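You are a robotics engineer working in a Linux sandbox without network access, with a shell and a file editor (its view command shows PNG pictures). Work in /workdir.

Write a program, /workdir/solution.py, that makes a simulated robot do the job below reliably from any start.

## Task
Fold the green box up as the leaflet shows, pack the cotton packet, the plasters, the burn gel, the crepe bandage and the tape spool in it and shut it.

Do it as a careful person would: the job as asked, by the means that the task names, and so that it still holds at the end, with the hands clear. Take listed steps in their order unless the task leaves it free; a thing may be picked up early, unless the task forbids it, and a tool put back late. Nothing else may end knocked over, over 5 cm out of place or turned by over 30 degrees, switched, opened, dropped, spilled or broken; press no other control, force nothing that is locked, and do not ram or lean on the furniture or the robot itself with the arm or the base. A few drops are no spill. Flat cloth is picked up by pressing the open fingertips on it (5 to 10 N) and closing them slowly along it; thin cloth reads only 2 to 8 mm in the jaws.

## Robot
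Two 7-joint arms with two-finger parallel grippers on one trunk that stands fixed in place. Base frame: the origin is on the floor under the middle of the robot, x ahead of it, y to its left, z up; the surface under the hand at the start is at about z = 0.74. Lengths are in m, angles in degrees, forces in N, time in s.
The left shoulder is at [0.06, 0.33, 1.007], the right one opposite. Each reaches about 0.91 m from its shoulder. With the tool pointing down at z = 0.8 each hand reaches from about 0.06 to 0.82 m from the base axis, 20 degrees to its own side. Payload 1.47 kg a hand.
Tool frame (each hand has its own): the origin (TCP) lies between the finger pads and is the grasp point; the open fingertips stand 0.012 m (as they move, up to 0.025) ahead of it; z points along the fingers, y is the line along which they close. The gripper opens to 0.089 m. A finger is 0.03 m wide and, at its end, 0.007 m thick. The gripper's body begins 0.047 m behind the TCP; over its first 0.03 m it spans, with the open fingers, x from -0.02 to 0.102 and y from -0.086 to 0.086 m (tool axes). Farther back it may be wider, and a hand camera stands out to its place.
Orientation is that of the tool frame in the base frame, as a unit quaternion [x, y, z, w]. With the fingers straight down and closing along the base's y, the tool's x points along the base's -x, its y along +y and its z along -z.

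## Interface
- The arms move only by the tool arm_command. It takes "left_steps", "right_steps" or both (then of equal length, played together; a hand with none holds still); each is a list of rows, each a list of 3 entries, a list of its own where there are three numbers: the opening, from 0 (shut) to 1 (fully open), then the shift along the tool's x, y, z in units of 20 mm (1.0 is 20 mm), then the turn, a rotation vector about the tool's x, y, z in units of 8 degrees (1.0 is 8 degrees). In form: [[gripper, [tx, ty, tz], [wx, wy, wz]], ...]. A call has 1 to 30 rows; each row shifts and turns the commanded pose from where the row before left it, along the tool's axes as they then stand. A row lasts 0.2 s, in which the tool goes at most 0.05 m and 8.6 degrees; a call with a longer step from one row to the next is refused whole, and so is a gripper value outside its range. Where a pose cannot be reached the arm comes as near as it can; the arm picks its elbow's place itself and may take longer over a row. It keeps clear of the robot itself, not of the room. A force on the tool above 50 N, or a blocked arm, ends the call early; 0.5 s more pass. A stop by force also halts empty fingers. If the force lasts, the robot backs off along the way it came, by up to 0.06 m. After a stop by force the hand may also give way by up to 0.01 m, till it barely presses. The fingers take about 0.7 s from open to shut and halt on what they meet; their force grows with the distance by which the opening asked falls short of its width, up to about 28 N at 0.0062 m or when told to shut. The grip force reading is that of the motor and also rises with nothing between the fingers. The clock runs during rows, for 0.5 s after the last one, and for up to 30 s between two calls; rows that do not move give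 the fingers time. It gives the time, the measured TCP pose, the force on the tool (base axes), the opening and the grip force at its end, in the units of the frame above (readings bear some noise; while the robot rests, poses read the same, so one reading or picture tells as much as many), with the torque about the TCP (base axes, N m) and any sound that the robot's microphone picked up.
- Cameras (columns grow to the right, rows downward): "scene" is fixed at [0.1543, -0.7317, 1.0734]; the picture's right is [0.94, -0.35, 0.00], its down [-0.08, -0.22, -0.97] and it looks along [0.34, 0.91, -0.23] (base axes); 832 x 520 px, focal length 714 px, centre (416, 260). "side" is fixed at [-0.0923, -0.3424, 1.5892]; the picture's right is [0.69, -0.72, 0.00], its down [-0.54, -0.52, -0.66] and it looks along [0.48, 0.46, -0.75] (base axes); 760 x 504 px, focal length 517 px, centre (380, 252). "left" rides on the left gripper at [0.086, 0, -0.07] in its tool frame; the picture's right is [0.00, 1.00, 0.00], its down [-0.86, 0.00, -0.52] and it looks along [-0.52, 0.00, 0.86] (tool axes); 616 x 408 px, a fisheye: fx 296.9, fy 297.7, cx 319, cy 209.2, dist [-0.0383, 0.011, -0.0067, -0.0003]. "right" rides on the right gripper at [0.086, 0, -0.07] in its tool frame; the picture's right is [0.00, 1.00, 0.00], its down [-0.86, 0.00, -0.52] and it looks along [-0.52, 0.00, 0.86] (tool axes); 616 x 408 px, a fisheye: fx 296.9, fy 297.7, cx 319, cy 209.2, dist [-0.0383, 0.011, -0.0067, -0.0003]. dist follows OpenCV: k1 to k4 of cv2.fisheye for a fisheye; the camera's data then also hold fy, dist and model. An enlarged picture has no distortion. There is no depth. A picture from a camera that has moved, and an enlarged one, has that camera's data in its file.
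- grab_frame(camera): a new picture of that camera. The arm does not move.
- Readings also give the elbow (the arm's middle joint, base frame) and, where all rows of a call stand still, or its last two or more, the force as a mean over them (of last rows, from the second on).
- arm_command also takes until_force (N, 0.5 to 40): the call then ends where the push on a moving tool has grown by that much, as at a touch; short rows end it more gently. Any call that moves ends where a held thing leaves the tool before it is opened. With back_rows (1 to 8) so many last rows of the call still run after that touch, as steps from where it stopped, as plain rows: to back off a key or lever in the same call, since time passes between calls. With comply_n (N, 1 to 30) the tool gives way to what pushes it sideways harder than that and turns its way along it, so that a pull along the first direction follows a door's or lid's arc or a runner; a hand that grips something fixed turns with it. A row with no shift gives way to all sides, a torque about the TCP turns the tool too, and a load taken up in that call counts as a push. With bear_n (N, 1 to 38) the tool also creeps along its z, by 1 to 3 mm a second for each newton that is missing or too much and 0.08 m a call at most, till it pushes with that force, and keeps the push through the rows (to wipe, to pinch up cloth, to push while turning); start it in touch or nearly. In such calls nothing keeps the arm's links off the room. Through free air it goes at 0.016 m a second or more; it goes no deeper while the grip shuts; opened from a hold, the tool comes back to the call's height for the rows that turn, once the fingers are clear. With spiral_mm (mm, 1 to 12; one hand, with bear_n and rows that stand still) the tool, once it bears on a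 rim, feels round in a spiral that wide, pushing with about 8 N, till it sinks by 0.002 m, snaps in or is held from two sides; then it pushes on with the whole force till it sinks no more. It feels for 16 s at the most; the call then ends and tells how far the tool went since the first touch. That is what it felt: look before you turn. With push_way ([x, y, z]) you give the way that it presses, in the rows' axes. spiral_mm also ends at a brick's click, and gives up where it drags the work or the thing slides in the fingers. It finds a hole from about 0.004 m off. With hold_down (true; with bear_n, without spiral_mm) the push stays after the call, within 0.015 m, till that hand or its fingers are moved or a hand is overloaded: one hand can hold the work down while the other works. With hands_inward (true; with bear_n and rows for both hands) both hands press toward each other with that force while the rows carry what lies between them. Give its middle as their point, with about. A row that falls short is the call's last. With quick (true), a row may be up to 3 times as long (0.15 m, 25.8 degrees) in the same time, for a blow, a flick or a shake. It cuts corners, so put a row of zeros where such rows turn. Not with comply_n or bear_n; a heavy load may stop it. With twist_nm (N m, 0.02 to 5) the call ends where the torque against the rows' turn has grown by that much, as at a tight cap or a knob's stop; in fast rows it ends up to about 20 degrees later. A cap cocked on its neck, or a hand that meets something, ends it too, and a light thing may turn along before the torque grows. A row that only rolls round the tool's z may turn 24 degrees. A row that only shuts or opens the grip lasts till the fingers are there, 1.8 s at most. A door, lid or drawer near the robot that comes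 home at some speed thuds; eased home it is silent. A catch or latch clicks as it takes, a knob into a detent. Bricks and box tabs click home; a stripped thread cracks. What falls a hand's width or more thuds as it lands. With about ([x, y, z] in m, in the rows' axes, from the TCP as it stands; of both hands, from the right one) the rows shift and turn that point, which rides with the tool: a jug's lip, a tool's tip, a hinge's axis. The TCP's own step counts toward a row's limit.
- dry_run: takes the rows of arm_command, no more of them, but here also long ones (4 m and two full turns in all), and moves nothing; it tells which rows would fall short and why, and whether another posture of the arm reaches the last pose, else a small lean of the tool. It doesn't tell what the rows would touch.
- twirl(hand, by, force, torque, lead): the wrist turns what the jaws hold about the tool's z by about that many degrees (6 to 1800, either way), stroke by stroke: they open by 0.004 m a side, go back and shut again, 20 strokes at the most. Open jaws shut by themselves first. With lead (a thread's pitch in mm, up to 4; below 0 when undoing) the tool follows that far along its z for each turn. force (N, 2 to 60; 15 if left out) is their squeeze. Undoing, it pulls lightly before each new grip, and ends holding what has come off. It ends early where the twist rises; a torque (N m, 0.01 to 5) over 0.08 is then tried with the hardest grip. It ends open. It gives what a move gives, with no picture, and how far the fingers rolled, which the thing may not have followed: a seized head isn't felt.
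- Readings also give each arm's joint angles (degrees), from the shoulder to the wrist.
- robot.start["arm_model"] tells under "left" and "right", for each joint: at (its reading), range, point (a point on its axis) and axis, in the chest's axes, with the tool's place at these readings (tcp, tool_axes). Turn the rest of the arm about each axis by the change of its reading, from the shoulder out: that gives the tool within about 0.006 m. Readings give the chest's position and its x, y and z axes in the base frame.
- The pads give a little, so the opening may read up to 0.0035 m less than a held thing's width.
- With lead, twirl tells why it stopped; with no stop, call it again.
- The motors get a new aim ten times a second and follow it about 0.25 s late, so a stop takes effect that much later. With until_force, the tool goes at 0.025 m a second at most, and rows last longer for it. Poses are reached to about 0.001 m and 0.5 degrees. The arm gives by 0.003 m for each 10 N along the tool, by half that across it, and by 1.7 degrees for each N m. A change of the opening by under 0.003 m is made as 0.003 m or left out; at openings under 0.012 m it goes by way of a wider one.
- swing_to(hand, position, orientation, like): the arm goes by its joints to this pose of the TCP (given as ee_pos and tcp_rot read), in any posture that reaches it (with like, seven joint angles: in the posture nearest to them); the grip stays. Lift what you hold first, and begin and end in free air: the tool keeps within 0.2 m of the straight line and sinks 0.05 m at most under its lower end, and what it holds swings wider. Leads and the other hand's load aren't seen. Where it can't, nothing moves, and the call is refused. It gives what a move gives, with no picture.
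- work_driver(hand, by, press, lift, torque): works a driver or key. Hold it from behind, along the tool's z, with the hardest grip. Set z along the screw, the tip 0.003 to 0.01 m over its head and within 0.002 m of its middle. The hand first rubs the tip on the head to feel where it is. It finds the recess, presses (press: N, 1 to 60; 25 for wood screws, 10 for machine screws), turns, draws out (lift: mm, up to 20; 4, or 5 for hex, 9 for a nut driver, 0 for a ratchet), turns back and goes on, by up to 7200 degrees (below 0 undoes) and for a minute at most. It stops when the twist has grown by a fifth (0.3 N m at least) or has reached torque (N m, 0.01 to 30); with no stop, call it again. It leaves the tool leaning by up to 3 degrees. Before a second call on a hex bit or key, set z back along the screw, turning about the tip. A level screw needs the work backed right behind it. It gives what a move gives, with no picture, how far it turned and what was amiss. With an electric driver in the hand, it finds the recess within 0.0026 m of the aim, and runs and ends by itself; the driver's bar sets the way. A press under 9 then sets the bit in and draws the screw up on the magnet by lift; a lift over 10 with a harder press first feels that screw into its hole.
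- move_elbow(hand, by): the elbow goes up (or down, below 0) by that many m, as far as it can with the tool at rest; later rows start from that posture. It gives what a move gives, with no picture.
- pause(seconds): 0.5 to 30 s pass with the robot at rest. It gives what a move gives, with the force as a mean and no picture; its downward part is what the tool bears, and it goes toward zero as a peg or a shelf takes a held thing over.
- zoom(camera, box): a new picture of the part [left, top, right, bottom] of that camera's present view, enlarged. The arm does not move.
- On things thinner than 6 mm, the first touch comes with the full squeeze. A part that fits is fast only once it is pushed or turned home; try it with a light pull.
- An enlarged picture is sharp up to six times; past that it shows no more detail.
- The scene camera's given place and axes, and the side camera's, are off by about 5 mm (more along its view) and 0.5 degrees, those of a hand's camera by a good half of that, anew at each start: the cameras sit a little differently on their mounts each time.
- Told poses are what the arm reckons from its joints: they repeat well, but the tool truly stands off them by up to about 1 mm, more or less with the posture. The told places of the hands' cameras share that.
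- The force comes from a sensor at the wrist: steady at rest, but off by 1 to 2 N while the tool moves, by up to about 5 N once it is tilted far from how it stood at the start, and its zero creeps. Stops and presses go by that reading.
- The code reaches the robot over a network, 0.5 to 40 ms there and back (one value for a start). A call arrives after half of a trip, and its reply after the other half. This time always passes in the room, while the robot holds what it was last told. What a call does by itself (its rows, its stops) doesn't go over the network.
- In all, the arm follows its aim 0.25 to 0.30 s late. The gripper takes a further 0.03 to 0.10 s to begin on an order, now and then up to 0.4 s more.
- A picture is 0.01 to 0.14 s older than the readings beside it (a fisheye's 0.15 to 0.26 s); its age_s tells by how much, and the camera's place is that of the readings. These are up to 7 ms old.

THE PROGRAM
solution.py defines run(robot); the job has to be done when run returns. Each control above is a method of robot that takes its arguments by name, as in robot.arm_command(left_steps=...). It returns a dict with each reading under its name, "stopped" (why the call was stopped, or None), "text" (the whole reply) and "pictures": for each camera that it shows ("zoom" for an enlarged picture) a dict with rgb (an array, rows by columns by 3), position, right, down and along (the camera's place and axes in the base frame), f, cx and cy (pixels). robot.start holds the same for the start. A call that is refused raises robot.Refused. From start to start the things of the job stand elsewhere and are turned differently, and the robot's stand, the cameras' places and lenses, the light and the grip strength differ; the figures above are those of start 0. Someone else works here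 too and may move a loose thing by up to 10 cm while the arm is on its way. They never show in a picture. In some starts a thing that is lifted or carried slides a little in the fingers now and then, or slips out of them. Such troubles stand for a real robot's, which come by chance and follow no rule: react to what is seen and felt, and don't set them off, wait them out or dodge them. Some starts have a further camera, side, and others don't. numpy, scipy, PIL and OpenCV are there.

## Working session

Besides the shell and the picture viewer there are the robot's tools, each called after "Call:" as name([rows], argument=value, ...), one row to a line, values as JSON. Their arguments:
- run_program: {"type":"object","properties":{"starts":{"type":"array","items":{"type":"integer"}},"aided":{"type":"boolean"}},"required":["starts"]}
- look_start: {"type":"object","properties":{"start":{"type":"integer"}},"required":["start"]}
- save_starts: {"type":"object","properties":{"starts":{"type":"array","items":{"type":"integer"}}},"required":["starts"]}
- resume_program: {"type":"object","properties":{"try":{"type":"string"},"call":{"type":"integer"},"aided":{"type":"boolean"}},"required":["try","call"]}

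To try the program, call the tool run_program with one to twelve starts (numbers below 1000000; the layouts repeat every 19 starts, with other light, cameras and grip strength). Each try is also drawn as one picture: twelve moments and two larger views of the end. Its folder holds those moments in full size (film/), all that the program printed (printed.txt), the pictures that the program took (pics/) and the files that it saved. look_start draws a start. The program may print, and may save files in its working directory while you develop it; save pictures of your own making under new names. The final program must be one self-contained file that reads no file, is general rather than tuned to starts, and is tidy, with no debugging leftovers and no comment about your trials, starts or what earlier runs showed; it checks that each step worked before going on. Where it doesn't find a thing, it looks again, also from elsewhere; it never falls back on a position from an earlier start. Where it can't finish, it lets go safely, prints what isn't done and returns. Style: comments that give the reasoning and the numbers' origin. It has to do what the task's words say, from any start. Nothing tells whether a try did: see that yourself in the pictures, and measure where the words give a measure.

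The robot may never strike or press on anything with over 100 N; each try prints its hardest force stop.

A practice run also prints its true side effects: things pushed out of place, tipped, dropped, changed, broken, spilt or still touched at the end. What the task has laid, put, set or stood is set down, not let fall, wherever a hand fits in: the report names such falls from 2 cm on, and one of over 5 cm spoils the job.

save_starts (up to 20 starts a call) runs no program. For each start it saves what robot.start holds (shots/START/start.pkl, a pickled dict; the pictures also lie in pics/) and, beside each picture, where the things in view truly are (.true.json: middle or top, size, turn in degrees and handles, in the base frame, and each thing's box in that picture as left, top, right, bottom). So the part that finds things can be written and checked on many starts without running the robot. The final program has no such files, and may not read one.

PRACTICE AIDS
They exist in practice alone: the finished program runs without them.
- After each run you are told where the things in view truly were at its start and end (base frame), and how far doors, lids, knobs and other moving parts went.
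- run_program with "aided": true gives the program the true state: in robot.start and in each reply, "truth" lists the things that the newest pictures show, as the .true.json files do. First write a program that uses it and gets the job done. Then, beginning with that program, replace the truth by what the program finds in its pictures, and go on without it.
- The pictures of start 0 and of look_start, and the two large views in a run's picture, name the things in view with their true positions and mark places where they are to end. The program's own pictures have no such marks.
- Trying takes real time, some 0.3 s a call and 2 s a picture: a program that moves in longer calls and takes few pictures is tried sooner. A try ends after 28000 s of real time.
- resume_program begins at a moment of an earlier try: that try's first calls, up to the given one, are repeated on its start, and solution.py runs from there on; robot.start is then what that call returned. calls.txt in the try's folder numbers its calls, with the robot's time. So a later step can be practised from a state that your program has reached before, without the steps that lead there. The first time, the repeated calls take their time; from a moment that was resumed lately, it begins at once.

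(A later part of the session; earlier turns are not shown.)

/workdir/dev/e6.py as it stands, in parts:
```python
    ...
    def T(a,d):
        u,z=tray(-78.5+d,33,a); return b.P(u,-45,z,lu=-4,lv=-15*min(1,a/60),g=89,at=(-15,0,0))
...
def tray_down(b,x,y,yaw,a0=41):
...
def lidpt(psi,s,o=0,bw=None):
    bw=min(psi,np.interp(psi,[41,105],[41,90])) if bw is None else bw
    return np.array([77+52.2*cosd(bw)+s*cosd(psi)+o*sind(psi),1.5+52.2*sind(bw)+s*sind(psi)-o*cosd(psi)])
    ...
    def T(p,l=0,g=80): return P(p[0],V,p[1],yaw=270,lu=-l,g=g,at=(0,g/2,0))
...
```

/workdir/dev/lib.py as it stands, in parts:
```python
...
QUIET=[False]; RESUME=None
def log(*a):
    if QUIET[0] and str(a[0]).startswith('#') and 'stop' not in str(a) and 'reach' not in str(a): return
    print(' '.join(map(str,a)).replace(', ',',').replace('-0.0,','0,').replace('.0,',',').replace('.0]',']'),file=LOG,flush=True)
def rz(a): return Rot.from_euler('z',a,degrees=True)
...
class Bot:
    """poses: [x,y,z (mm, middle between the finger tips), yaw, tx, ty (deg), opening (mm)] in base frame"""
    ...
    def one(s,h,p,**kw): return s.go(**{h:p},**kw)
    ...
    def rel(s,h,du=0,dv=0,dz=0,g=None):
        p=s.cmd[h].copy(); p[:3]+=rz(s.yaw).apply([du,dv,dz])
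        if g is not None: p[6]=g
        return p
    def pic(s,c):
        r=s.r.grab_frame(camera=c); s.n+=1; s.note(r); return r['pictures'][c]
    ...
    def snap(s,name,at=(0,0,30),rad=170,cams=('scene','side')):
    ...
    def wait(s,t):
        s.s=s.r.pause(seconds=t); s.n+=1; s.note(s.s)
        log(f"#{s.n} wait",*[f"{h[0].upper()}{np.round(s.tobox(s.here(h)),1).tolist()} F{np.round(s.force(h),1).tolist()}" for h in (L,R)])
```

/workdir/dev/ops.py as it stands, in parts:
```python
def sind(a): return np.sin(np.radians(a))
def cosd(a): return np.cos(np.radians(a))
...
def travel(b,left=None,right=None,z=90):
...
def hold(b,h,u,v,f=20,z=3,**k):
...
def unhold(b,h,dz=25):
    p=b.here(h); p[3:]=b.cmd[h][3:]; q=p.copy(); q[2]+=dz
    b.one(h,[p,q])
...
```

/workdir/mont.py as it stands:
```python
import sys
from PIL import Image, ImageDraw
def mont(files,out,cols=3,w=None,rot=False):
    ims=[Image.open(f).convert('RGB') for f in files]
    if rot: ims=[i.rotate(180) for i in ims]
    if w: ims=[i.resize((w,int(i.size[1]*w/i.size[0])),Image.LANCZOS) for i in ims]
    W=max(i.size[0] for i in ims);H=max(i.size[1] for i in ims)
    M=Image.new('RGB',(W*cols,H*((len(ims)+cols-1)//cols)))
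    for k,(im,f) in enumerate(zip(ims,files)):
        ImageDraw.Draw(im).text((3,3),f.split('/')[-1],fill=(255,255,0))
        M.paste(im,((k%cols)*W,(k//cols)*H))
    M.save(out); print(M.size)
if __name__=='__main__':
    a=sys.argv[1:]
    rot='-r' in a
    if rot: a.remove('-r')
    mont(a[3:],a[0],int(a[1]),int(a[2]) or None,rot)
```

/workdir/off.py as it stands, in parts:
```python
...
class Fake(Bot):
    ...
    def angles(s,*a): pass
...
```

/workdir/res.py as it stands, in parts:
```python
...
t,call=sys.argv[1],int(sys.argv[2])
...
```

```bash
cd /workdir && cat dev/e5.py; echo ------------; cat dev/e6.py; echo -----------; cat dev/r.py; cat res.py; cat mk.sh; cat last.sh
```

```text
HY={L:270,R:0}; FY={L:180,R:0}
def drag(b,x,y,yaw,u=30):
    P=b.P
    travel(b,P(u,0,15,yaw=180,g=89))
    hold(b,L,u,0,f=15,yaw=180,g=89)
    z=b.tobox(b.cmd[L])[2]
    b.o=np.array([x,y,740.]); b.yaw=yaw
    b.go(P(u,0,z,yaw=180,g=89),v=50,w=15,tag='drag')
    b.go(b.rel(L,dz=30)); refit(b)
def flank(b,u,v,ln,top,end,r,dwell=10,push=10.5):
    P=b.P
    for h,o,s in ((L,R,1),(R,L,-1)):
        Q,n=flap_pose(b,(u,v*s),90*s,FY[h])
        k=dict(yaw=HY[o],lv=-21*s); hv=(-55 if o==R else 35)-s*10*(u>0)
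        travel(b,**{h:Q(ln+8,15),o:P(u,hv,20,**k)})
        hold(b,o,u,hv,f=27,**k)
        q=lift(b,h,Q,n,ln,top=top,push=push)
        lower(b,h,Q,ln,q,top)
        over(b,h,Q,ln,end,r=r)
        b.wait(dwell)
        b.one(h,[Q(-20,ln-9,30,g=30),Q(20,ln+10,20,g=30)],v=80); b.angles('rel')
        unhold(b,o); refit(b,None)
def swing(b,h,E):
    b.one(h,[E(a) for a in np.linspace(-45,168,15)],v=80); b.angles()
    b.wait(1)
    b.one(h,[E(a) for a in np.linspace(150,80,4)],v=100); b.angles('rel')
def ears(b):
    P=b.P
    for h,o,s,at,k in ((R,L,-1,(30,30),dict(yaw=270,lv=20,lu=5)),(L,R,1,(50,-25),dict(yaw=-90,lu=20))):
        E=ear(b,h,-1,s,0)
        travel(b,**{h:E(-60),o:P(*at,20,**k)})
        hold(b,o,*at,**k)
        swing(b,h,E)
        unhold(b,o); refit(b,None)
def square(b):
    S=lambda s,v: b.P(0,s*(v+15),30,yaw=90+180*s,g=89,lv=4*s)
    travel(b,S(1,115),S(-1,115))
    b.go(S(1,96),S(-1,96),v=30,tag='square'); b.angles()
    b.go(S(1,110),S(-1,110)); b.angles('sq'); refit(b,None)
def chain(a,be,d):
    return np.array([-77-52.5*cosd(a)-d*cosd(a+be),1.5+52.5*sind(a)+d*sind(a+be)])
def front_up(b):
    P=b.P
    Q,n=flap_pose(b,(-77,0),180,270)
    k=dict(yaw=-90,lu=22,lv=-10)
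    travel(b,Q(118,15),P(55,-25,20,**k))
    hold(b,R,55,-25,f=27,**k)
    r=lift(b,L,Q,n,111,top=32,push=10)
    lower(b,L,Q,111,r,32)
    r=lift(b,L,Q,n,111,top=26,push=8)
    def A(a,be,l,g=89):
        u,z=chain(a,be,56); return Q(-77-u-4,z-2,l,g=g)
    for w in ((16,42,3),(22,55,3),(32,68,6),(45,80,10),(60,95,15,70)):
        b.one(L,A(*w),v=40,w=15)
    b.angles()
    b.wait(4)
    b.one(L,[A(45,70,10),A(30,50,5),Q(100,85,3)],v=80); b.angles('rel'); refit(b)
def roll(b):
    P=b.P
    def I(u,z,lean,g): return P(u,0,z,yaw=270,lu=-lean,g=g,at=(0,g/2,0))
    def A(a,be,d,l,g,o=2):
        u,z=chain(a,be,d)+o*np.array([-sind(a+be),-cosd(a+be)]); return I(u-6,z-6*sind(l),l,g)
    b.one(L,[b.rel(L,dz=25),I(-146,110,0,20),I(-160,60,0,20),I(-160,30,0,20)])
    b.one(L,[A(a,55,4,l,20) for a,l in ((45,3),(60,6),(75,10),(86,10))],v=50); b.angles()
    b.wait(4)
    b.one(L,[I(-128,52,8,20),I(-118,68,8,30)],v=80); b.angles()
    b.one(L,[A(*w) for w in ((62,64,30,10,45),(72,76,30,15,60),(80,86,30,20,60))],v=30,w=20); b.angles()
    b.one(L,A(88,88,30,20,38),v=30)
def tuck(b):
    M=lambda u,z,l,g: b.P(u,0,z,yaw=270,lu=-l,g=g)
    b.one(L,[M(*w) for w in ((-60,44,18,44),(-58.5,36.5,10,42),(-60.5,32.5,0,36),(-63,26,-6,35),(-64,17,-8,35))],v=25,w=15); b.angles()
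    for u,l,g in ((-68,-7,14),(-70,-3,5),(-72,2,2),(-73,5,2)):
        b.one(L,M(u,b.tobox(b.here(L))[2]+0.5,l,g),v=25,w=15); b.angles()
    b.one(L,M(-72,b.tobox(b.here(L))[2],0,18)); b.angles()
    b.one(L,M(-72,11,0,18),v=25); b.angles()
    b.one(L,M(-73,11,0,2),v=25); b.angles()
def seat(b):
    P=b.P
    b.one(L,b.rel(L,g=24)); b.one(L,[P(-73,0,66,yaw=270,g=24),P(-73,0,66,yaw=270),P(-73,0,62,yaw=270)])
    hold(b,L,-73,0,z=56,f=22,yaw=270); b.angles('seated'); unhold(b,L); unhold(b,R); refit(b,None)
def slide(b,x,y,yaw):
    P=b.P
    travel(b,P(60,190,130,yaw=180),P(0,-96,32,g=30))
    b.one(R,b.rel(R,g=0))
    b.o=np.array([x,y,740.]); b.yaw=yaw
    b.one(R,P(0,-96,32),v=80,w=15,carry=True); b.one(R,b.rel(R,g=30)); refit(b); b.angles('slid')
def back_ears(b):
    P=b.P
    for h,o,s,at,k in ((L,R,1,(160,-70),dict(yaw=0,lv=-15)),(R,L,-1,(215,45),dict(yaw=270,lv=21))):
        E=ear(b,h,1,s,FY[h])
        travel(b,**{h:E(-60),o:P(*at,20,**k)})
        hold(b,o,*at,f=27,**k)
        swing(b,h,E)
        if h==L: unhold(b,o)
        refit(b,None)
def tray(u,z,a): return 77+(u-77)*cosd(a)+(z-1.5)*sind(a),1.5-(u-77)*sind(a)+(z-1.5)*cosd(a)
def tray_up(b):
    def T(a,d):
        u,z=tray(-78.5+d,33,a); return b.P(u,-15,z,lu=-4,g=89,at=(-15,0,0))
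    travel(b,None,T(0,-10))
    for a in (0,10,30,50,70,89):
        b.one(R,[T(max(a-10,0),4),T(a,4)],v=60); b.angles()
    b.wait(8)
    b.one(R,[T(80,2),T(70,1),T(60,0),T(52,-2),T(52,-25)],v=60); b.angles('up')
def flank(b,u,v,ln,top,end,r,dwell=10,push=10.5,order=(1,-1),z=90):
    P=b.P
    for s in order:
        h,o=(L,R)[::s]
        Q,n=flap_pose(b,(u,v*s),90*s,FY[h])
        k=dict(yaw=HY[o],lv=-21*s); hv=(-55 if o==R else 35)-s*10*(u>0)
        if b.force(o)[2]>15: travel(b,**{h:Q(ln+8,15)},z=z)
        else:
            travel(b,**{h:Q(ln+8,15),o:P(u,hv,20,**k)},z=z)
            hold(b,o,u,hv,f=27,**k)
        q=lift(b,h,Q,n,ln,top=top,push=push)
        lower(b,h,Q,ln,q,top)
        over(b,h,Q,ln,end,r=r)
        b.wait(dwell)
        b.one(h,[Q(-20,ln-9,30,g=30),Q(20,ln+10,20,g=30)],v=80); b.angles('rel')
        unhold(b,o); refit(b,None)
def flap(b,end=158,dwell=8):
    P=b.P
    Q,n=flap_pose(b,(272.8,38),0,270)
    k=dict(yaw=60,lu=-5,lv=-20)
    travel(b,Q(54,15),P(195,-38,20,**k))
    hold(b,R,195,-38,f=27,**k)
    q=lift(b,L,Q,n,46,top=48,push=9.5)
    lower(b,L,Q,46,q,48)
    over(b,L,Q,46,end,r=36)
    b.wait(dwell)
    b.one(L,[Q(-20,40,30,g=30),Q(20,58,20,g=30)],v=80); b.angles('rel')
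    unhold(b,R); refit(b,None)
def run(robot):
    b=Bot(robot); P=b.P
    QUIET[0]=True
    b.true_frame(); drag(b,400,205,-14); flank(b,0,96.3,54,42,163,42); slide(b,435,175,-7); ears(b); square(b); front_up(b); roll(b); tuck(b); seat(b)
    slide(b,265,195,-2); back_ears(b); QUIET[0]=False; tray_up(b); b.snap('up',at=(120,0,60),rad=250)
------------
def roll(b,d=48):
    P=b.P
    def I(u,z,lean,g): return P(u,0,z,yaw=270,lu=-lean,g=g,at=(0,g/2,0))
    def A(a,be,d,l,g,o=2):
        u,z=chain(a,be,d)+o*np.array([-sind(a+be),-cosd(a+be)]); return I(u-6,z-6*sind(l),l,g)
    b.one(L,[b.rel(L,dz=25),I(-146,110,0,20),I(-160,60,0,20),I(-160,30,0,20)])
    b.one(L,[A(a,55,4,l,20) for a,l in ((45,3),(60,6),(75,10),(86,10))],v=50); b.angles()
    b.wait(4)
    b.one(L,[I(-128,52,8,20),I(-122,68,8,40),I(-118,88,8,60)],v=80)
    b.one(L,[A(a,be,d,l,g) for a,be,l,g in ((50,56,10,70),(62,68,14,70),(72,80,18,70),(80,90,20,70))],v=40,w=20); b.angles()
    def C(be,r,l):
        u=-69.8+r*cosd(be)+1.5*sind(be); z=53.3-r*sind(be)+1.5*cosd(be)
        return I(u,z,l,max((u+78.5)/cosd(l),(u+78.5)*cosd(l)+(z-54)*sind(l))+1)
    b.one(L,[C(-2,44,20),C(20,44,14),C(40,43,4),C(62,43,-6)],v=30,w=20); b.angles()
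def tuck(b):
    z=b.tobox(b.here(L))[2]
    for u,l in ((-68,-6),(-71,-3),(-73,0)):
        b.one(L,b.P(u,0,z,yaw=270,lu=-l,g=0),v=25,w=15); b.angles()
    log('tuck width',b.s['left_grip_width'])
def seat(b):
    P=b.P
    u,_,z=b.tobox(b.here(L)); u+=b.force(L)[0]*0.1
    b.one(L,[P(u-3.5,0,z,yaw=270,g=4),P(u-6.5,0,z,yaw=270,g=15)],v=15); b.angles()
    b.one(L,P(u-6.5,0,z-7,yaw=270,g=15),v=20); b.angles()
    b.one(L,P(u,0,z-3,yaw=270,g=26)); b.angles()
    b.one(L,[P(u,0,66,yaw=270,g=26),P(u,0,66,yaw=270),P(u,0,62,yaw=270)])
    b.one(L,P(u+2,0,44,yaw=270),v=30); b.angles('seated'); unhold(b,L); unhold(b,R); refit(b,None)
def tray_up(b):
    def T(a,d):
        u,z=tray(-78.5+d,33,a); return b.P(u,-45,z,lu=-4,lv=-15*min(1,a/60),g=89,at=(-15,0,0))
    travel(b,None,T(0,-10))
    for a in (0,10,30,50,70,89):
        b.one(R,[T(max(a-10,0),4),T(a,4)],v=60); b.angles()
    b.wait(8)
    b.one(R,[T(80,2),T(70,1),T(60,0),T(52,-2),T(52,-25)],v=60); b.angles('up')
def refit(b,cam='side'):
    if cam: b.pic(cam)
    t=b.T['green box']; b.yaw=t['yaw']+90
    piv={'back wall':(77,0),'lid':(129.2,0),'lid flap':(272.8,0)} if t['tilt']>10 else {'back wall':(77,0),'front wall':(-77,0),'left side':(0,96.3),'right side':(0,-96.3)}
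    A=[(77-77*cosd(t['tilt']),0)];B=[t['centre'][:2]]
    for n,p in piv.items():
        if 'green box '+n in b.seen: A.append(p);B.append(b.T['green box '+n]['pivot'][:2])
    A=np.array(A)@[1,1j];B=np.array(B)@[1000,1000j]
    r=np.sum((B-B.mean())*np.conj(A-A.mean())) if len(A)>2 else np.exp(1j*np.radians(b.yaw))
    r/=abs(r); o=B.mean()-r*A.mean()
    b.o=np.array([o.real,o.imag,740.]); b.yaw=np.degrees(np.angle(r))
    log('frame',np.round(b.o,1).tolist(),round(b.yaw,1))
def tray_down(b,x,y,yaw,a0=41):
    P=b.P
    def G(a,g=0,z=32):
        u,z=tray(0,z,a); return P(u,-96,z,lu=a-15,g=g)
    travel(b,P(200,150,200,yaw=270,g=30),G(a0,34,80),z=150)
    b.one(R,G(a0,34),v=80); b.one(R,G(a0)); b.angles()
    b.o=np.array([x,y,740.]); b.yaw=yaw
    b.one(R,G(a0),v=80,w=15,carry=True); b.angles()
    b.one(R,[G(a) for a in np.linspace(a0,0,5)[1:]],v=60,w=20,carry=True); b.angles()
    b.one(R,b.rel(R,g=34)); b.one(R,G(0,34,80)); refit(b); b.angles('down')
def lidpt(psi,s,o=0,bw=None):
    bw=min(psi,np.interp(psi,[41,105],[41,90])) if bw is None else bw
    return np.array([77+52.2*cosd(bw)+s*cosd(psi)+o*sind(psi),1.5+52.2*sind(bw)+s*sind(psi)-o*cosd(psi)])
def close(b):
    P=b.P; V=30
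    def K(psi,l=0,g=89,back=0):
        if psi<90: u,z=lidpt(psi,143.6)+[2+back,-30]
        else: u,z=lidpt(psi,113.6,1.5)
        return P(u,V,z,yaw=270,lu=-l,g=g,at=(0,g/2,0))
    k=dict(lu=-5,lv=-25)
    travel(b,K(41,back=15),P(-87,-65,75,**k),z=190)
    hold(b,R,-87,-65,z=58,f=20,**k)
    for p in (60,80,100,120,135,150):
        b.one(L,[K(q) for q in (p-15,p-7,p)],v=60); b.angles()
    b.snap('c',at=(0,0,60),rad=170,cams=('scene',L))
def close2(b):
    P=b.P; V=30
    def K(psi,l=0,g=89):
        u,z=lidpt(psi,113.6,1.5)
        return P(u,V,z,yaw=270,lu=-l,g=g,at=(0,g/2,0))
    for w in ((152,18,50),(152,18,32),(161,18,32),(170,18,32)):
        b.one(L,K(*w),v=50); b.angles()
    b.snap('d',at=(0,0,60),rad=170,cams=('scene',L))
    for w in ((171,0,89),(176,0,89),(179,0,89),(182,0,89),(184,0,89)):
        b.one(L,K(*w),v=50); b.angles()
    b.wait(2)
    b.one(L,b.rel(L,dz=60)); unhold(b,R); b.wait(3)
    b.snap('e',at=(0,0,60),rad=170,cams=('scene',L))
def close(b):
    P=b.P; V=30
    def K(psi,l=0,g=89,back=0):
        if psi<90: u,z=lidpt(psi,143.6)+[2+back,-24]
        else: u,z=lidpt(psi,119.6,1.5)
        return P(u,V,z,yaw=270,lu=-l,g=g,at=(0,g/2,0))
    k=dict(lu=-12,lv=-42)
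    travel(b,K(39,back=15),P(-85,-82,80,**k),z=190)
    hold(b,R,-85,-82,z=56,f=18,**k)
    b.one(L,[K(q) for q in np.linspace(39,152,15)],v=80); b.angles()
    for w in ((152,0,62),(152,6,48),(152,12,38),(153,20,28),(161,20,28),(170,20,28)):
        b.one(L,K(*w),v=50); b.angles()
    b.snap('d',at=(0,0,60),rad=170,cams=('scene',L))
    for w in ((172,0,70),(179,0,70),(183,0,70)):
        b.one(L,K(*w),v=50); b.angles()
    b.wait(10)
    b.one(L,b.rel(L,dz=60)); b.angles(); unhold(b,R); b.wait(3); b.pic('side'); b.angles(); b.wait(20)
    b.snap('e',at=(0,0,60),rad=170,cams=('scene',L))
def close(b):
    P=b.P; V=30
    def T(p,l=0,g=80): return P(p[0],V,p[1],yaw=270,lu=-l,g=g,at=(0,g/2,0))
    def F(psi): return lidpt(psi,143.6+15*cosd(58),-15*sind(58))+[2,0]
    def K(psi,l=0,g=80): return T(lidpt(psi,119.6,1.5),l,g)
    k=dict(lu=-12,lv=-42)
    travel(b,T(F(39)+[20,0]),P(-85,-82,80,**k),z=205)
    hold(b,R,-85,-82,z=56,f=18,**k)
    b.one(L,[T(F(q)) for q in np.linspace(39,90,7)]+[T(lidpt(92,145,3)),K(95)],v=80); b.angles()
    b.one(L,[K(q) for q in np.linspace(100,152,8)],v=80); b.angles()
    for w in ((152,0,62),(152,6,48),(152,12,38),(153,20,28),(161,20,28),(170,20,28)):
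        b.one(L,K(*w),v=50); b.angles()
    b.snap('d',at=(0,0,60),rad=170,cams=('scene',L))
    for w in ((172,0,70),(179,0,70),(183,0,70)):
        b.one(L,K(*w),v=50); b.angles()
    b.wait(10)
    b.one(L,b.rel(L,dz=60)); b.angles(); unhold(b,R); b.wait(3); b.pic('side'); b.angles(); b.wait(20)
    b.snap('e',at=(0,0,60),rad=170,cams=('scene',L))
def close(b):
    P=b.P; V=10
    def K(psi,l=0,g=80,back=0):
        if psi-l<90: (u,z),h=lidpt(psi,143.6,1.5),-24
        else: (u,z),h=lidpt(psi,119.6,1.5),0
        return P(u+back,V,z,yaw=270,lu=-l,g=g,at=(0,g/2,h))
    k=dict(lu=-12,lv=-42)
    travel(b,K(39,-30,60,back=12),P(-85,-82,80,**k),z=205)
    hold(b,R,-85,-82,z=56,f=18,**k)
    for qs in (np.linspace(39,100,8),np.linspace(107,152,7)):
        b.one(L,[K(q,np.interp(q,[60,110],[-30,0]),np.interp(q,[45,70],[60,80])) for q in qs],v=80); b.angles()
    unhold(b,R)
    k=dict(yaw=-180,lv=-5,lu=3,g=89)
    b.one(R,[P(-85,-170,110,lv=-20),P(40,-190,110,yaw=-150,lv=-10,g=89),P(120,-100,80,**k),P(120,-15,70,**k),P(105,-15,25,**k),P(96,-15,25,**k)]); b.angles()
    for w in ((152,0,62),(152,6,48),(152,12,38),(153,20,28),(161,20,28),(170,20,28)):
        b.one(L,K(*w),v=50); b.angles()
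    b.snap('d',at=(0,0,60),rad=170,cams=('scene',L))
    for w in ((172,0,70),(179,0,70),(183,0,70)):
        b.one(L,K(*w),v=50); b.angles()
    b.wait(10)
    b.one(L,b.rel(L,dz=60)); b.angles(); b.one(R,b.rel(R,du=30)); b.wait(3); b.pic('side'); b.angles(); b.wait(20)
    b.snap('e',at=(0,0,60),rad=170,cams=('scene',L))
def close(b,a=25,c=18):
    P=b.P; V=10
    def K(psi,l=0,g=80,back=0):
        if psi-l<90: (u,z),h=lidpt(psi,143.6,1.5),-a
        else: (u,z),h=lidpt(psi,143.6-a,1.5),0
        return P(u+back,V,z+2,yaw=270,lu=-l,g=g,at=(0,g/2,h))
    def N(psi,f):
        d=lidpt(psi,143.6-a,1.5)-lidpt(psi,143.6+c*cosd(f)+1.5*sind(f),-c*sind(f)+1.5*cosd(f))
        p=K(psi,np.degrees(np.arctan2(d[1],d[0])),np.hypot(*d)); p[6]-=(f-56)/25; return p
    k=dict(lu=-12,lv=-42)
    travel(b,K(39,-25,60,back=12),P(-85,-82,80,**k),z=190)
    hold(b,R,-85,-82,z=56,f=20,**k)
    for qs in (np.linspace(39,100,8),np.linspace(107,150,7)):
        b.one(L,[K(q,np.interp(q,[60,110],[-25,-6]),np.interp(q,[45,70],[60,80])) for q in qs],v=80); b.angles()
    b.one(L,K(150,-6,46),v=40); b.angles()
    for w in ((150,56),(150,75),(150,92),(150,108),(158,108),(166,108)):
        b.one(L,N(*w),v=30,w=20); b.angles()
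    b.snap('d',at=(0,0,60),rad=170,cams=('scene',L))
    for w in ((168,10,50),(172,0,70),(179,0,70),(184,0,70)):
        b.one(L,K(*w),v=50); b.angles()
    b.wait(10)
    b.one(L,b.rel(L,dz=60)); b.angles(); unhold(b,R); b.wait(3); b.pic('side'); b.angles(); b.wait(20)
    b.snap('e',at=(0,0,60),rad=170,cams=('scene',L))
-----------
def run(robot):
    b=Bot(robot); b.o=np.array([267.3,195.7,740]); b.yaw=-1.4; QUIET[0]=True; tray_down(b,385,170,-3); QUIET[0]=False; close(b)
import sys,json,glob,os,subprocess
t,call=sys.argv[1],int(sys.argv[2])
d=glob.glob(f'/workdir/runs/{t}*')[0]
clock=float(open(d+'/calls.txt').read().splitlines()[call-1].split()[1])
subprocess.run(['/workdir/mk.sh']+sys.argv[3:])
if os.path.exists(d+'/cmds.txt'):
    ls=[l for l in map(json.loads,open(d+'/cmds.txt')) if l[0]<=clock+0.11]
    open('/workdir/solution.py','a').write(f'\nRESUME={ls[-1:]}\n'); print(d,clock,ls[-1][0])
#!/bin/bash
cd /workdir/dev; cat lib.py "$@" > ../solution.py; python3 -m py_compile ../solution.py
#!/bin/bash
d=$(ls -d /workdir/runs/* | tail -1); echo $d; cat $d/log.txt; tail -5 $d/printed.txt; ls $d/s*.jpg >/dev/null 2>&1 && python3 /workdir/mont.py /tmp/a.png ${1:-1} ${2:-1200} $d/s*.jpg
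```

```bash
cd /workdir && ./last.sh; ls runs/064_start0 runs/064_start0/film; cat dev/model.py
```

```text
/workdir/runs/064_start0
   ==  box [19,1,52] 0.4 41 BW=41 FW=90 IW=87 LBE=88 LLW=94? LS=91? LF=55? RBE=89 RFE=90 RLW=93 RS=90 WT=92
   ==  box [19,1,52] -1.0 41 
   ==  box [-2,1,2] 0.0 0 BW=39
frame [382.7,171,740] -2.9
   == down box [0,0,1] -0.1 0 BW=39 FW=90 IW=87 LBE=88? LLW=94 LS=91? LF=55? RBE=89 RFE=90 RLW=93 RS=91 WT=92
hold right 12 [-83.2,-80.8,55.2] [-0.8,0.8,17.6]
#13  t=368.8 L[23,9.6,177.1] F[1,-0.3,-0.4] g80.1/0.2 err[1,-0.4,-2.4,0.3]  
   ==  box [1,1,2] -0.1 0 LID=7
#14  t=371.0 L[-63.6,10.1,119] F[1.2,-0.2,0.2] g80.1/0.6 err[1.1,0.1,-1.5,0.2]  
   ==  box [0,1,2] -0.1 0 LID=59
#15  t=372.1 L[-46.9,9.9,117.2] F[0.3,-0.4,0.7] g45.9/0.1 err[1,-0.1,-1.5,0.2]  
   ==  box [0,1,2] -0.1 0 
#16  t=372.9 L[-44,10.3,116.9] F[0.1,0.1,0.5] g39.9/0.4 err[0.6,0.3,-1.7,0.4]  
   ==  box [0,1,2] -0.1 0 
#17  t=374.6 L[-42.2,10.2,114.2] F[-0.8,-1.2,1.1] g35.1/0.3 err[0.9,0.2,-1.8,0.5]  
   ==  box [0,1,2] -0.1 0 LID=64 LF=62
#18  t=375.8 L[-40.5,10.1,111.6] F[-2.2,1.2,1.4] g30.9/0.6 err[0.5,0.1,-2.7,0.3]  
   ==  box [1,1,2] -0.1 0 LID=68 LF=73
#19  t=376.7 L[-38.4,9.9,111.3] F[-3.4,0.9,2.7] g25.5/2.4 err[0.4,-0.1,-2,0.3]  
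   ==  box [1,1,1] -0.1 0 LF=89
#20  t=378.1 L[-46,10,94.1] F[-2.6,-0.6,1.5] g25.2/1.7 err[-0.4,0,-2.5,0.4]  
   ==  box [1,1,1] -0.1 0 LLW=93 LID=74 RLW=92
#21  t=379.6 L[-47.6,8.8,84.4] F[-4.8,4.7,18] g27.6/5.6 err[2.5,-1.2,5.3,0.5]  
JOINT 21 left [19.9,-36.5,14.2,180,-28.6,11.7,147.2]
   ==  box [2,0,1] -1.1 0 IW=85 LID=77 LF=91 WT=95
   == d box [2,0,1] -1.1 0 BW=39? FW=90 IW=85 LBE=88? LLW=92 LS=91? LID=77 LF=91 RBE=89? RFE=90 RLW=92 RS=91 WT=95
#25  t=380.9 L[-56.2,8.7,84.2] F[3.5,2.3,14.2] g51.9/5.0 err[7.1,-1.3,6.7,1.4]  
   ==  box [2,0,1] -1.1 0 
#26  t=381.9 L[-64.6,9.3,81.8] F[9.6,6.8,14.6] g74.4/8.9 err[10.6,-0.7,8.1,1.7] R[-85.2,-81.5,55.1] F[-4.5,-1.2,19.9] g0.0/21.6  
   ==  box [-2,3,4] 1.9 2 LID=72 LF=96
#27  t=382.9 L[-72,10.3,59.9] F[5.1,1,4.1] g74.4/3.6 err[4.6,0.3,0.6,0.2]  
   ==  box [-24,15,2] 12.9 0 
#28  t=384.4 L[-73.9,10.2,54.1] F[-3.4,2.9,20.5] g75.6/9.9 err[2.5,0.2,5.2,0.9]  
   ==  box [-24,15,1] 12.9 0 FW=90 IW=86 LF=97 WT=94
#29 wait L[-73.8,10.2,54.2] F[-2.5,3.2,19.5] R[-84.5,-81.7,55.4] F[-2.7,-1.4,19.9]
#30  t=396.4 L[-75.4,10.4,106.4] F[-0.1,-0.1,0.6] g69.3/0.6 R[-84.6,-81.9,56.6] F[-0.2,-0.8,2] g0.0/21.9 stopped in row 2 (left hand): the held thing left the tool 
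#31  t=398.0 L[-77.1,9.7,110.2] F[0.7,0.1,0] g68.7/1.1 err[-0.7,-0.3,1.3,0.2] R[-84.1,-81.8,55.3] F[-0.4,0,17.7] g0.0/21.6 err[2,4,9.3,1.4]  
   ==  box [-23,15,2] 12.9 0 FW=90 LID=68 LF=55 WT=93
#32  t=398.9 R[-85,-82.1,78.3] F[0.6,0,-1.2] g0.0/22.4 err[-0.9,-0.3,-2,0.3]  
#33 wait L[-77,9.8,110] F[0.3,-0.1,0.1] R[-84.5,-81.9,78.6] F[0.5,0.2,-1.3]
   ==  box [-24,15,1] 12.9 0 
#35 wait L[-77,9.8,110] F[0.5,-0.1,0.2] R[-84.5,-81.9,78.6] F[0.8,0,-1.5]
   == e box [-24,15,1] 12.9 0 BW=39? FW=90 IW=86 LBE=88? LLW=92 LS=91? LID=68 LF=55 RBE=89? RFE=90 RLW=92 RS=90 WT=93
(1200, 772)
runs/064_start0:
calls.txt
cmds.txt
film
film.png
log.txt
pics
printed.txt
s01_d.jpg
s02_e.jpg
solution.py

runs/064_start0/film:
00_345s.png
01_345s.png
02_364s.png
03_364s.png
04_364s.png
05_380s.png
06_380s.png
07_402s.png
08_402s.png
09_402s.png
10_423s.png
11_423s.png
def mirror(half): return half+[(u,-v) for u,v in half[::-1]]
# name: (parent, hinge point, outward direction, outline) on the flat blank
PANELS={'base':(None,None,None,mirror([(-77,96.3),(77,96.3)])),
 'FW':('base',(-77,0),(-1,0),mirror([(-77,96.5),(-129.5,96.5)])),
 'WT':('FW',(-129.5,0),(-1,0),mirror([(-129.5,94),(-136.8,94)])),
 'IW':('WT',(-136.8,0),(-1,0),mirror([(-136.8,94),(-188,94)])),
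 'BW':('base',(77,0),(1,0),mirror([(77,96.5),(129.2,96.5)])),
 'LID':('BW',(129.2,0),(1,0),mirror([(129.2,91.7),(272.8,91.7)])),
 'LF':('LID',(272.8,0),(1,0),mirror([(272.8,87),(319,76)]))}
for n,s in (('L',1),('R',-1)):
    PANELS[n+'S']=('base',(0,96.3*s),(0,s),[(-73.3,96.3*s),(-73.3,150*s),(73.3,150*s),(73.3,96.3*s)])
    for m,t in (('B',1),('F',-1)):
        PANELS[n+m+'E']=(n+'S',(73.3*t,0),(t,0),[(u*t,v*s) for u,v in ((73.3,100),(133.5,100),(133.5,137.5),(113,148),(73.3,148))])
    PANELS[n+'LW']=('LID',(0,91.7*s),(0,s),[(u,v*s) for u,v in ((136,91.7),(139.5,103),(147,112.5),(166,127),(188,137.5),(250,137.5),(267,91.7))])
def panel_frame(n,ang):
    par,p,d,_=PANELS[n]
    if par is None: return np.eye(3),np.array([0,0,1.5])
    M,t=panel_frame(par,ang); p=np.r_[p,0.]
    Q=Rot.from_rotvec(np.array([d[1],-d[0],0.])*ang.get(n,0),degrees=True).as_matrix()
    return M@Q,t+M@(p-Q@p)
def panel(n,ang,pts=None):
    M,t=panel_frame(n,ang); pts=np.array(PANELS[n][3] if pts is None else pts,float)
    return pts@M[:,:pts.shape[-1]].T+t
```

View /tmp/a.png

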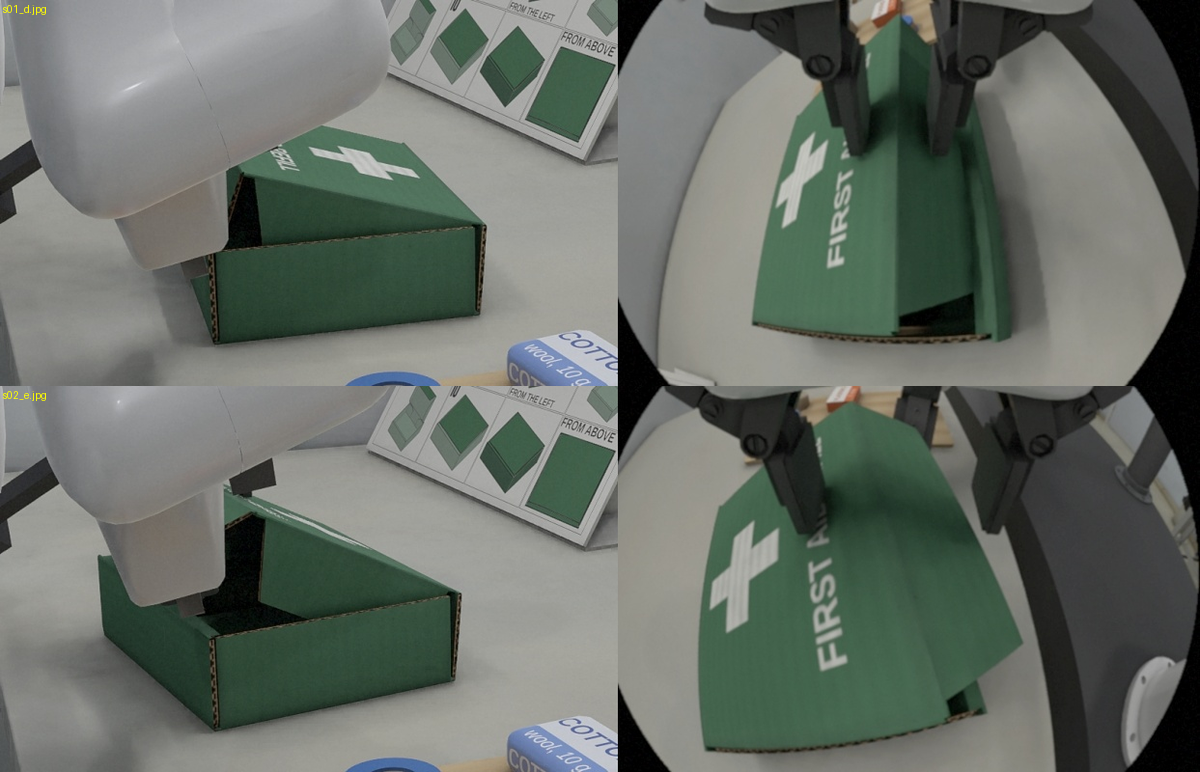

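```bash
cd /workdir && cat >> dev/e6.py <<'EOF'
def lidinfo(b):
    b.angles(); t=b.T['green box']; o=np.array(t['centre'])*1000; o[2]=740
    p={n:rz(-t['yaw']-90).apply(np.array(b.T['green box '+n]['pivot'])*1000-o)[[0,2]] for n in ('lid','lid flap')}
    d=p['lid flap']-p['lid']; psi=np.degrees(np.arctan2(d[1],d[0]))%360; f=b.T['green box lid flap']['now']
    log('   hinge',p['lid'].round(1).tolist(),'psi',round(psi,1),'tip',(p['lid flap']+46.2*np.array([cosd(psi+f),sind(psi+f)])).round(1).tolist())
def close(b,a=30,c=29):
    P=b.P; V=10
    def K(psi,l=0,g=80,back=0):
        if psi-l<90: (u,z),h=lidpt(psi,143.6,1.5),-a
        else: (u,z),h=lidpt(psi,143.6-a,1.5),0
        return P(u+back,V,z+2,yaw=270,lu=-l,g=g,at=(0,g/2,h))
    def N(psi,f):
        d=lidpt(psi,143.6-a,1.5)-lidpt(psi,143.6+c*cosd(f)+1.5*sind(f),-c*sind(f)+1.5*cosd(f))
        return K(psi,np.degrees(np.arctan2(d[1],d[0])),np.hypot(*d))
    k=dict(lu=-12,lv=-42)
    travel(b,K(39,-30,55,back=12),P(-85,-82,80,**k),z=190)
    hold(b,R,-85,-82,z=56,f=20,**k)
    for qs in (np.linspace(39,100,8),np.linspace(107,150,7)):
        b.one(L,[K(q,np.interp(q,[60,110],[-30,-6]),np.interp(q,[45,70],[55,80])) for q in qs],v=80); lidinfo(b)
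    for w in ((150,50),(150,75),(150,92),(150,104),(150,114),(158,114),(165,114)):
        b.one(L,N(*w),v=30,w=20); lidinfo(b)
    b.snap('d',at=(0,0,60),rad=170,cams=('scene',L))
    for w in ((167,25,55),(172,0,70),(179,0,70),(183,0,70)):
        b.one(L,K(*w),v=50); lidinfo(b)
    b.wait(10)
    b.one(L,b.rel(L,dz=60)); lidinfo(b); unhold(b,R); b.wait(3); b.pic('side'); lidinfo(b); b.wait(20)
    b.snap('e',at=(0,0,60),rad=170,cams=('scene',L)); lidinfo(b)
EOF
cat > dev/r.py <<'EOF'
def run(robot):
    b=Bot(robot); b.o=np.array([267.3,195.7,740]); b.yaw=-1.4; QUIET[0]=True; tray_down(b,360,155,8); QUIET[0]=False; close(b)
EOF
python3 res.py 060 190 ops.py e5.py e6.py r.py
```

```text
/workdir/runs/060_start0 346.4 346.4
```

Call:
resume_program(try="060_start0", call=190, aided=true)

```text
start 0: the program crashed; ended at 380 s after 20 calls; force stops 0; side effects: aid box roll is still touched; aid box lid is still touched; aid box flap is still touched; picture: runs/065_start0/film.png
truly, at the start (base frame, m): green box middle [0.381, 0.213, 0.741], turned -107.0 degrees; cotton packet middle [0.455, -0.082, 0.761], turned -82.0 degrees; green box inside top [0.383, 0.213, 0.743], turned -107.0 degrees; plasters middle [0.373, -0.172, 0.759], turned -96.0 degrees; burn gel middle [0.265, -0.123, 0.76], turned -86.0 degrees; crepe bandage middle [0.455, -0.178, 0.761], turned -90.0 degrees; tape spool middle [0.358, -0.074, 0.758], turned -90.0 degrees; goods board middle [0.363, -0.124, 0.744], turned -90.0 degrees; green box back wall middle [0.48, 0.183, 0.741], turned to -0.0 degrees (shut 90.0, open 0.0); green box left side middle [0.418, 0.331, 0.741], turned to 0.0 degrees (shut 90.0, open 0.0); green box front wall middle [0.283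, 0.244, 0.741], turned to -0.0 degrees (shut 90.0, open 0.0); green box right side middle [0.345, 0.095, 0.741], turned to 0.0 degrees (shut 90.0, open 0.0); green box left back ear middle [0.516, 0.3, 0.741], turned to 0.0 degrees (shut 90.0, open 0.0); green box right back ear middle [0.443, 0.065, 0.741], turned to 0.0 degrees (shut 90.0, open 0.0); green box wall top middle [0.254, 0.253, 0.741], turned to -0.0 degrees (shut 90.0, open 0.0); green box right lid wing middle [0.544, 0.045, 0.741], turned to 0.0 degrees (shut 90.0, open 0.0)
truly, at the end (base frame, m): green box middle [0.36, 0.155, 0.741], turned -83.0 degrees; cotton packet middle [0.455, -0.082, 0.761], turned -82.0 degrees; green box inside top [0.361, 0.156, 0.743], turned -83.0 degrees; plasters middle [0.373, -0.172, 0.759], turned -96.0 degrees; burn gel middle [0.265, -0.123, 0.76], turned -86.0 degrees; crepe bandage middle [0.455, -0.178, 0.761], turned -90.0 degrees; tape spool middle [0.358, -0.074, 0.758], turned -90.0 degrees; green box lid flap middle [0.303, 0.148, 0.823], turned to 101.3 degrees (shut 90.0, open 0.0); green box wall top middle [0.287, 0.146, 0.794], turned to 91.9 degrees (shut 90.0, open 0.0); green box lid middle [0.373, 0.157, 0.82], turned to 73.8 degrees (shut 90.0, open 0.0); green box inner wall middle [0.291, 0.147, 0.768], turned to 87.3 degrees (shut 90.0, open 0.0); green box front wall middle [0.284, 0.146, 0.768], turned to 89.5 degrees (shut 90.0, open 0.0); green box right lid wing middle [0.375, 0.065, 0.802], turned to 92.3 degrees (shut 90.0, open 0.0); green box right side middle [0.372, 0.06, 0.768], turned to 90.6 degrees (shut 90.0, open 0.0); green box left lid wing middle [0.351, 0.246, 0.802], turned to 92.8 degrees (shut 90.0, open 0.0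); green box left side middle [0.347, 0.251, 0.768], turned to 91.3 degrees (shut 90.0, open 0.0)
truly, parts that move: green box back wall turns from 90 (shut) to 0 (open) degrees: -0 at the start, -0 to 41.6 on the way, 38.6 at the end; green box left side turns from 90 (shut) to 0 (open) degrees: 0 at the start, 0 to 91.3 on the way, 91.3 at the end; green box front wall turns from 90 (shut) to 0 (open) degrees: -0 at the start, -0 to 90.4 on the way, 89.5 at the end; green box right side turns from 90 (shut) to 0 (open) degrees: 0 at the start, 0 to 90.6 on the way, 90.6 at the end; green box left back ear turns from 90 (shut) to 0 (open) degrees: 0 at the start, 0 to 88.5 on the way, 88.5 at the end; green box right back ear turns from 90 (shut) to 0 (open) degrees: 0 at the start, 0 to 89 on the way, 89 at the end; green box wall top turns from 90 (shut) to 0 (open) degrees: -0 at the start, -0 to 91.9 on the way, 91.9 at the end; green box right lid wing turns from 90 (shut) to 0 (open) degrees: 0 at the start, 0 to 93.4 on the way, 92.3 at the end
Traceback (most recent call last):
  File "solution.py", line 551, in run
    b=Bot(robot); b.o=np.array([267.3,195.7,740]); b.yaw=-1.4; QUIET[0]=True; tray_down(b,360,155,8); QUIET[0]=False; close(b)
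                                                                                                                      ~~~~~^^^
  File "solution.py", line 543, in close
    b.one(L,N(*w),v=30,w=20); lidinfo(b)
    ~~~~~^^^^^^^^^^^^^^^^^^^
  File "solution.py", line 110, in one
    def one(s,h,p,**kw): return s.go(**{h:p},**kw)
                                ~~~~^^^^^^^^^^^^^^
  File "solution.py", line 103, in go
    if any('out of reach' in k for k in s.s): raise Stop('reach')
                                              ^^^^^^^^^^^^^^^^^^^
<run_path>.Stop: reach
```

```bash
cd /workdir && ./last.sh
```

```text
/workdir/runs/065_start0
   ==  box [19,1,52] 0.4 41 BW=41 FW=90 IW=87 LBE=88 LLW=94? LS=91? LF=55? RBE=89 RFE=90 RLW=93 RS=90 WT=92
   ==  box [19,0,52] -1.0 42 
   ==  box [-1,1,2] 0.0 0 BW=39
frame [359,155.6,740] 7.8
   == down box [0,0,1] 0.2 0 BW=39 FW=90 IW=87 LBE=88? LLW=94 LS=91? LF=55? RBE=89 RFE=90 RLW=93 RS=91 WT=92
hold right 11 [-82.9,-80.7,56.6] [-1.5,-0.7,19]
#12  t=368.3 L[24.2,9.4,174.1] F[0.8,-0.3,-0.4] g80.1/0.3 err[1.3,-0.6,-1.1,0.3]  
   ==  box [-4,1,2] 0.2 0 LID=5
   hinge [76.7,55] psi 95.3 tip [23.4,220]
#13  t=370.4 L[-59.1,9.7,117.2] F[1.4,-0.1,0.3] g80.4/0.6 err[1.3,-0.3,-0.8,0.4]  
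   ==  box [-4,1,2] 0.2 0 LID=57
   hinge [76.7,55] psi 148.2 tip [-87,111.8]
#14  t=371.6 L[-47.2,9.9,115.4] F[-0.3,0.2,0.9] g54.9/0.8  
   ==  box [-4,1,2] 0.2 0 LID=58 LF=57
   hinge [76.7,55] psi 148.2 tip [-86.3,110.3]
#15  t=373.4 L[-44.4,9.5,110.5] F[-0.4,-0.6,0.8] g48.0/0.2  
   ==  box [-4,1,2] 0.2 0 LID=63 LF=72
   hinge [79.8,54] psi 150.5 tip [-79.8,94]
#16  t=374.6 L[-40.6,9.9,107.9] F[-1.5,-0.4,1.3] g43.2/0.8  
   ==  box [-4,1,2] 0.2 0 LID=67 LF=85
   hinge [82.7,54] psi 150.8 tip [-68.5,85.9]
#17  t=375.6 L[-38.9,9.5,105.5] F[-2.2,0.6,1.3] g38.7/1.2 err[-0.2,-0.5,-1.4,0.6]  
   ==  box [-3,1,2] 0.2 0 LF=96
   hinge [81.7,54] psi 151.1 tip [-61.1,80.3]
#18  t=376.5 L[-36.6,9.4,105.4] F[-3,-0.7,1.9] g36.0/1.0  
   ==  box [-3,0,1] 0.2 0 LF=105
   hinge [81.7,54] psi 151.1 tip [-54.3,78.1]
#19  t=378.3 L[-42.1,9.7,88.3] F[-1.9,0.3,1.1] g36.0/2.6 err[0.1,-0.3,-1.7,0.3]  
JOINT 19 left [22.3,-37.9,30,177,-28.8,20.6,173.1]
   ==  box [-3,0,2] 0.2 0 LLW=93 LID=72 LF=108 RLW=92
   hinge [80.8,54] psi 157.4 tip [-54.6,62.9]
#20  t=380.3 L[-42.8,9.6,86.1] F[-0.4,-0.9,0.7] g35.7/2.4 R[-82.8,-80.7,57.7] F[1.1,-0.2,0.1] g0.0/22.7 stopped in row 3 (left hand): the held thing left the tool {'left hand out of reach,approached as far as the arm can': "row 2 (row 2: the arm would meet the robot's body; short by 0.006 m and 2.0 degrees)"}
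JOINT 20 left [21,-38.1,32.7,177.4,-29.6,19.6,175.4]
                                ~~~~^^^^^^^^^^^^^^
  File "solution.py", line 103, in go
    if any('out of reach' in k for k in s.s): raise Stop('reach')
                                              ^^^^^^^^^^^^^^^^^^^
<run_path>.Stop: reach
```

```bash
cd /workdir && cat >> dev/e6.py <<'EOF'
def close(b,a0=26,a=40,c=29):
    P=b.P; V=5
    def K(psi,l=0,g=80,back=0,a=a0):
        if psi-l<90: (u,z),h=lidpt(psi,143.6,1.5),-a
        else: (u,z),h=lidpt(psi,143.6-a,1.5),0
        return P(u+back,V,z+2,yaw=270,lu=-l,g=g,at=(0,g/2,h))
    def N(psi,f):
        d=lidpt(psi,143.6-a,1.5)-lidpt(psi,143.6+c*cosd(f)+1.5*sind(f),-c*sind(f)+1.5*cosd(f))
        return K(psi,np.degrees(np.arctan2(d[1],d[0])),np.hypot(*d),back=3,a=a)
    k=dict(lu=-12,lv=-42)
    travel(b,K(39,-25,55,back=12),P(-85,-82,80,**k),z=190)
    hold(b,R,-85,-82,z=56,f=26,**k)
    for qs in (np.linspace(39,100,8),np.linspace(107,150,7)):
        b.one(L,[K(q,np.interp(q,[60,110],[-25,-6]),np.interp(q,[45,70],[55,80])) for q in qs],v=80); lidinfo(b)
    b.one(L,K(150,-8,80,back=3,a=a),v=30); lidinfo(b)
    for w in ((150,50),(150,75),(150,92),(150,106),(158,106),(165,106)):
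        b.one(L,N(*w),v=30,w=20); lidinfo(b)
    b.snap('d',at=(0,0,60),rad=170,cams=('scene',L))
    for w in ((167,20,62),(172,0,80),(179,0,80),(183,0,80)):
        b.one(L,K(*w,a=a),v=50); lidinfo(b)
    b.wait(10)
    b.one(L,b.rel(L,dz=60)); lidinfo(b); unhold(b,R); b.wait(3); b.pic('side'); lidinfo(b); b.wait(20)
    b.snap('e',at=(0,0,60),rad=170,cams=('scene',L)); lidinfo(b)
EOF
cat > dev/r.py <<'EOF'
def run(robot):
    b=Bot(robot); b.o=np.array([267.3,195.7,740]); b.yaw=-1.4; QUIET[0]=True; tray_down(b,385,150,2); QUIET[0]=False; close(b)
EOF
python3 res.py 060 190 ops.py e5.py e6.py r.py
```

```text
/workdir/runs/060_start0 346.4 346.4
```

Call:
resume_program(try="060_start0", call=190, aided=true)

```text
start 0: the program ran to its end; ended at 421 s after 37 calls; force stops 0; side effects: none; picture: runs/066_start0/film.png
truly, at the start (base frame, m): green box middle [0.381, 0.213, 0.741], turned -107.0 degrees; cotton packet middle [0.455, -0.082, 0.761], turned -82.0 degrees; green box inside top [0.383, 0.213, 0.743], turned -107.0 degrees; plasters middle [0.373, -0.172, 0.759], turned -96.0 degrees; burn gel middle [0.265, -0.123, 0.76], turned -86.0 degrees; crepe bandage middle [0.455, -0.178, 0.761], turned -90.0 degrees; tape spool middle [0.358, -0.074, 0.758], turned -90.0 degrees; goods board middle [0.363, -0.124, 0.744], turned -90.0 degrees; green box back wall middle [0.48, 0.183, 0.741], turned to -0.0 degrees (shut 90.0, open 0.0); green box left side middle [0.418, 0.331, 0.741], turned to 0.0 degrees (shut 90.0, open 0.0); green box front wall middle [0.283, 0.244, 0.741], turned to -0.0 degrees (shut 90.0, open 0.0); green box right side middle [0.345, 0.095, 0.741], turned to 0.0 degrees (shut 90.0, open 0.0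); green box left back ear middle [0.516, 0.3, 0.741], turned to 0.0 degrees (shut 90.0, open 0.0); green box right back ear middle [0.443, 0.065, 0.741], turned to 0.0 degrees (shut 90.0, open 0.0); green box wall top middle [0.254, 0.253, 0.741], turned to -0.0 degrees (shut 90.0, open 0.0); green box right lid wing middle [0.544, 0.045, 0.741], turned to 0.0 degrees (shut 90.0, open 0.0)
truly, at the end (base frame, m): green box middle [0.385, 0.15, 0.741], turned -88.0 degrees; cotton packet middle [0.455, -0.082, 0.761], turned -82.0 degrees; plasters middle [0.373, -0.172, 0.759], turned -96.0 degrees; burn gel middle [0.265, -0.123, 0.76], turned -86.0 degrees; crepe bandage middle [0.455, -0.178, 0.761], turned -90.0 degrees; tape spool middle [0.358, -0.074, 0.758], turned -90.0 degrees; green box wall top middle [0.312, 0.148, 0.794], turned to 91.9 degrees (shut 90.0, open 0.0); green box right front ear middle [0.314, 0.081, 0.768], turned to 89.6 degrees (shut 90.0, open 0.0); green box inner wall middle [0.316, 0.148, 0.768], turned to 87.3 degrees (shut 90.0, open 0.0); green box front wall middle [0.308, 0.148, 0.768], turned to 89.5 degrees (shut 90.0, open 0.0); green box lid flap middle [0.32, 0.148, 0.766], turned to 84.9 degrees (shut 90.0, open 0.0); green box lid middle [0.392, 0.151, 0.791], turned to 94.8 degrees (shut 90.0, open 0.0); green box right side middle [0.389, 0.054, 0.768], turned to 90.5 degrees (shut 90.0, open 0.0); green box right lid wing middle [0.393, 0.059, 0.771], turned to 92.0 degrees (shut 90.0, open 0.0); green box left lid wing middle [0.387, 0.242, 0.771], turned to 92.5 degrees (shut 90.0, open 0.0); green box left side middle [0.382, 0.246, 0.768], turned to 91.3 degrees (shut 90.0, open 0.0)
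truly, parts that move: green box back wall turns from 90 (shut) to 0 (open) degrees: -0 at the start, -0 to 41.3 on the way, 38.9 at the end; green box left side turns from 90 (shut) to 0 (open) degrees: 0 at the start, 0 to 91.3 on the way, 91.3 at the end; green box front wall turns from 90 (shut) to 0 (open) degrees: -0 at the start, -0 to 90.5 on the way, 89.5 at the end; green box right side turns from 90 (shut) to 0 (open) degrees: 0 at the start, 0 to 90.6 on the way, 90.5 at the end; green box left back ear turns from 90 (shut) to 0 (open) degrees: 0 at the start, 0 to 88.5 on the way, 88.5 at the end; green box right back ear turns from 90 (shut) to 0 (open) degrees: 0 at the start, 0 to 89 on the way, 89 at the end; green box wall top turns from 90 (shut) to 0 (open) degrees: -0 at the start, -0 to 91.9 on the way, 91.9 at the end; green box right lid wing turns from 90 (shut) to 0 (open) degrees: 0 at the start, 0 to 93.4 on the way, 92 at the end
```

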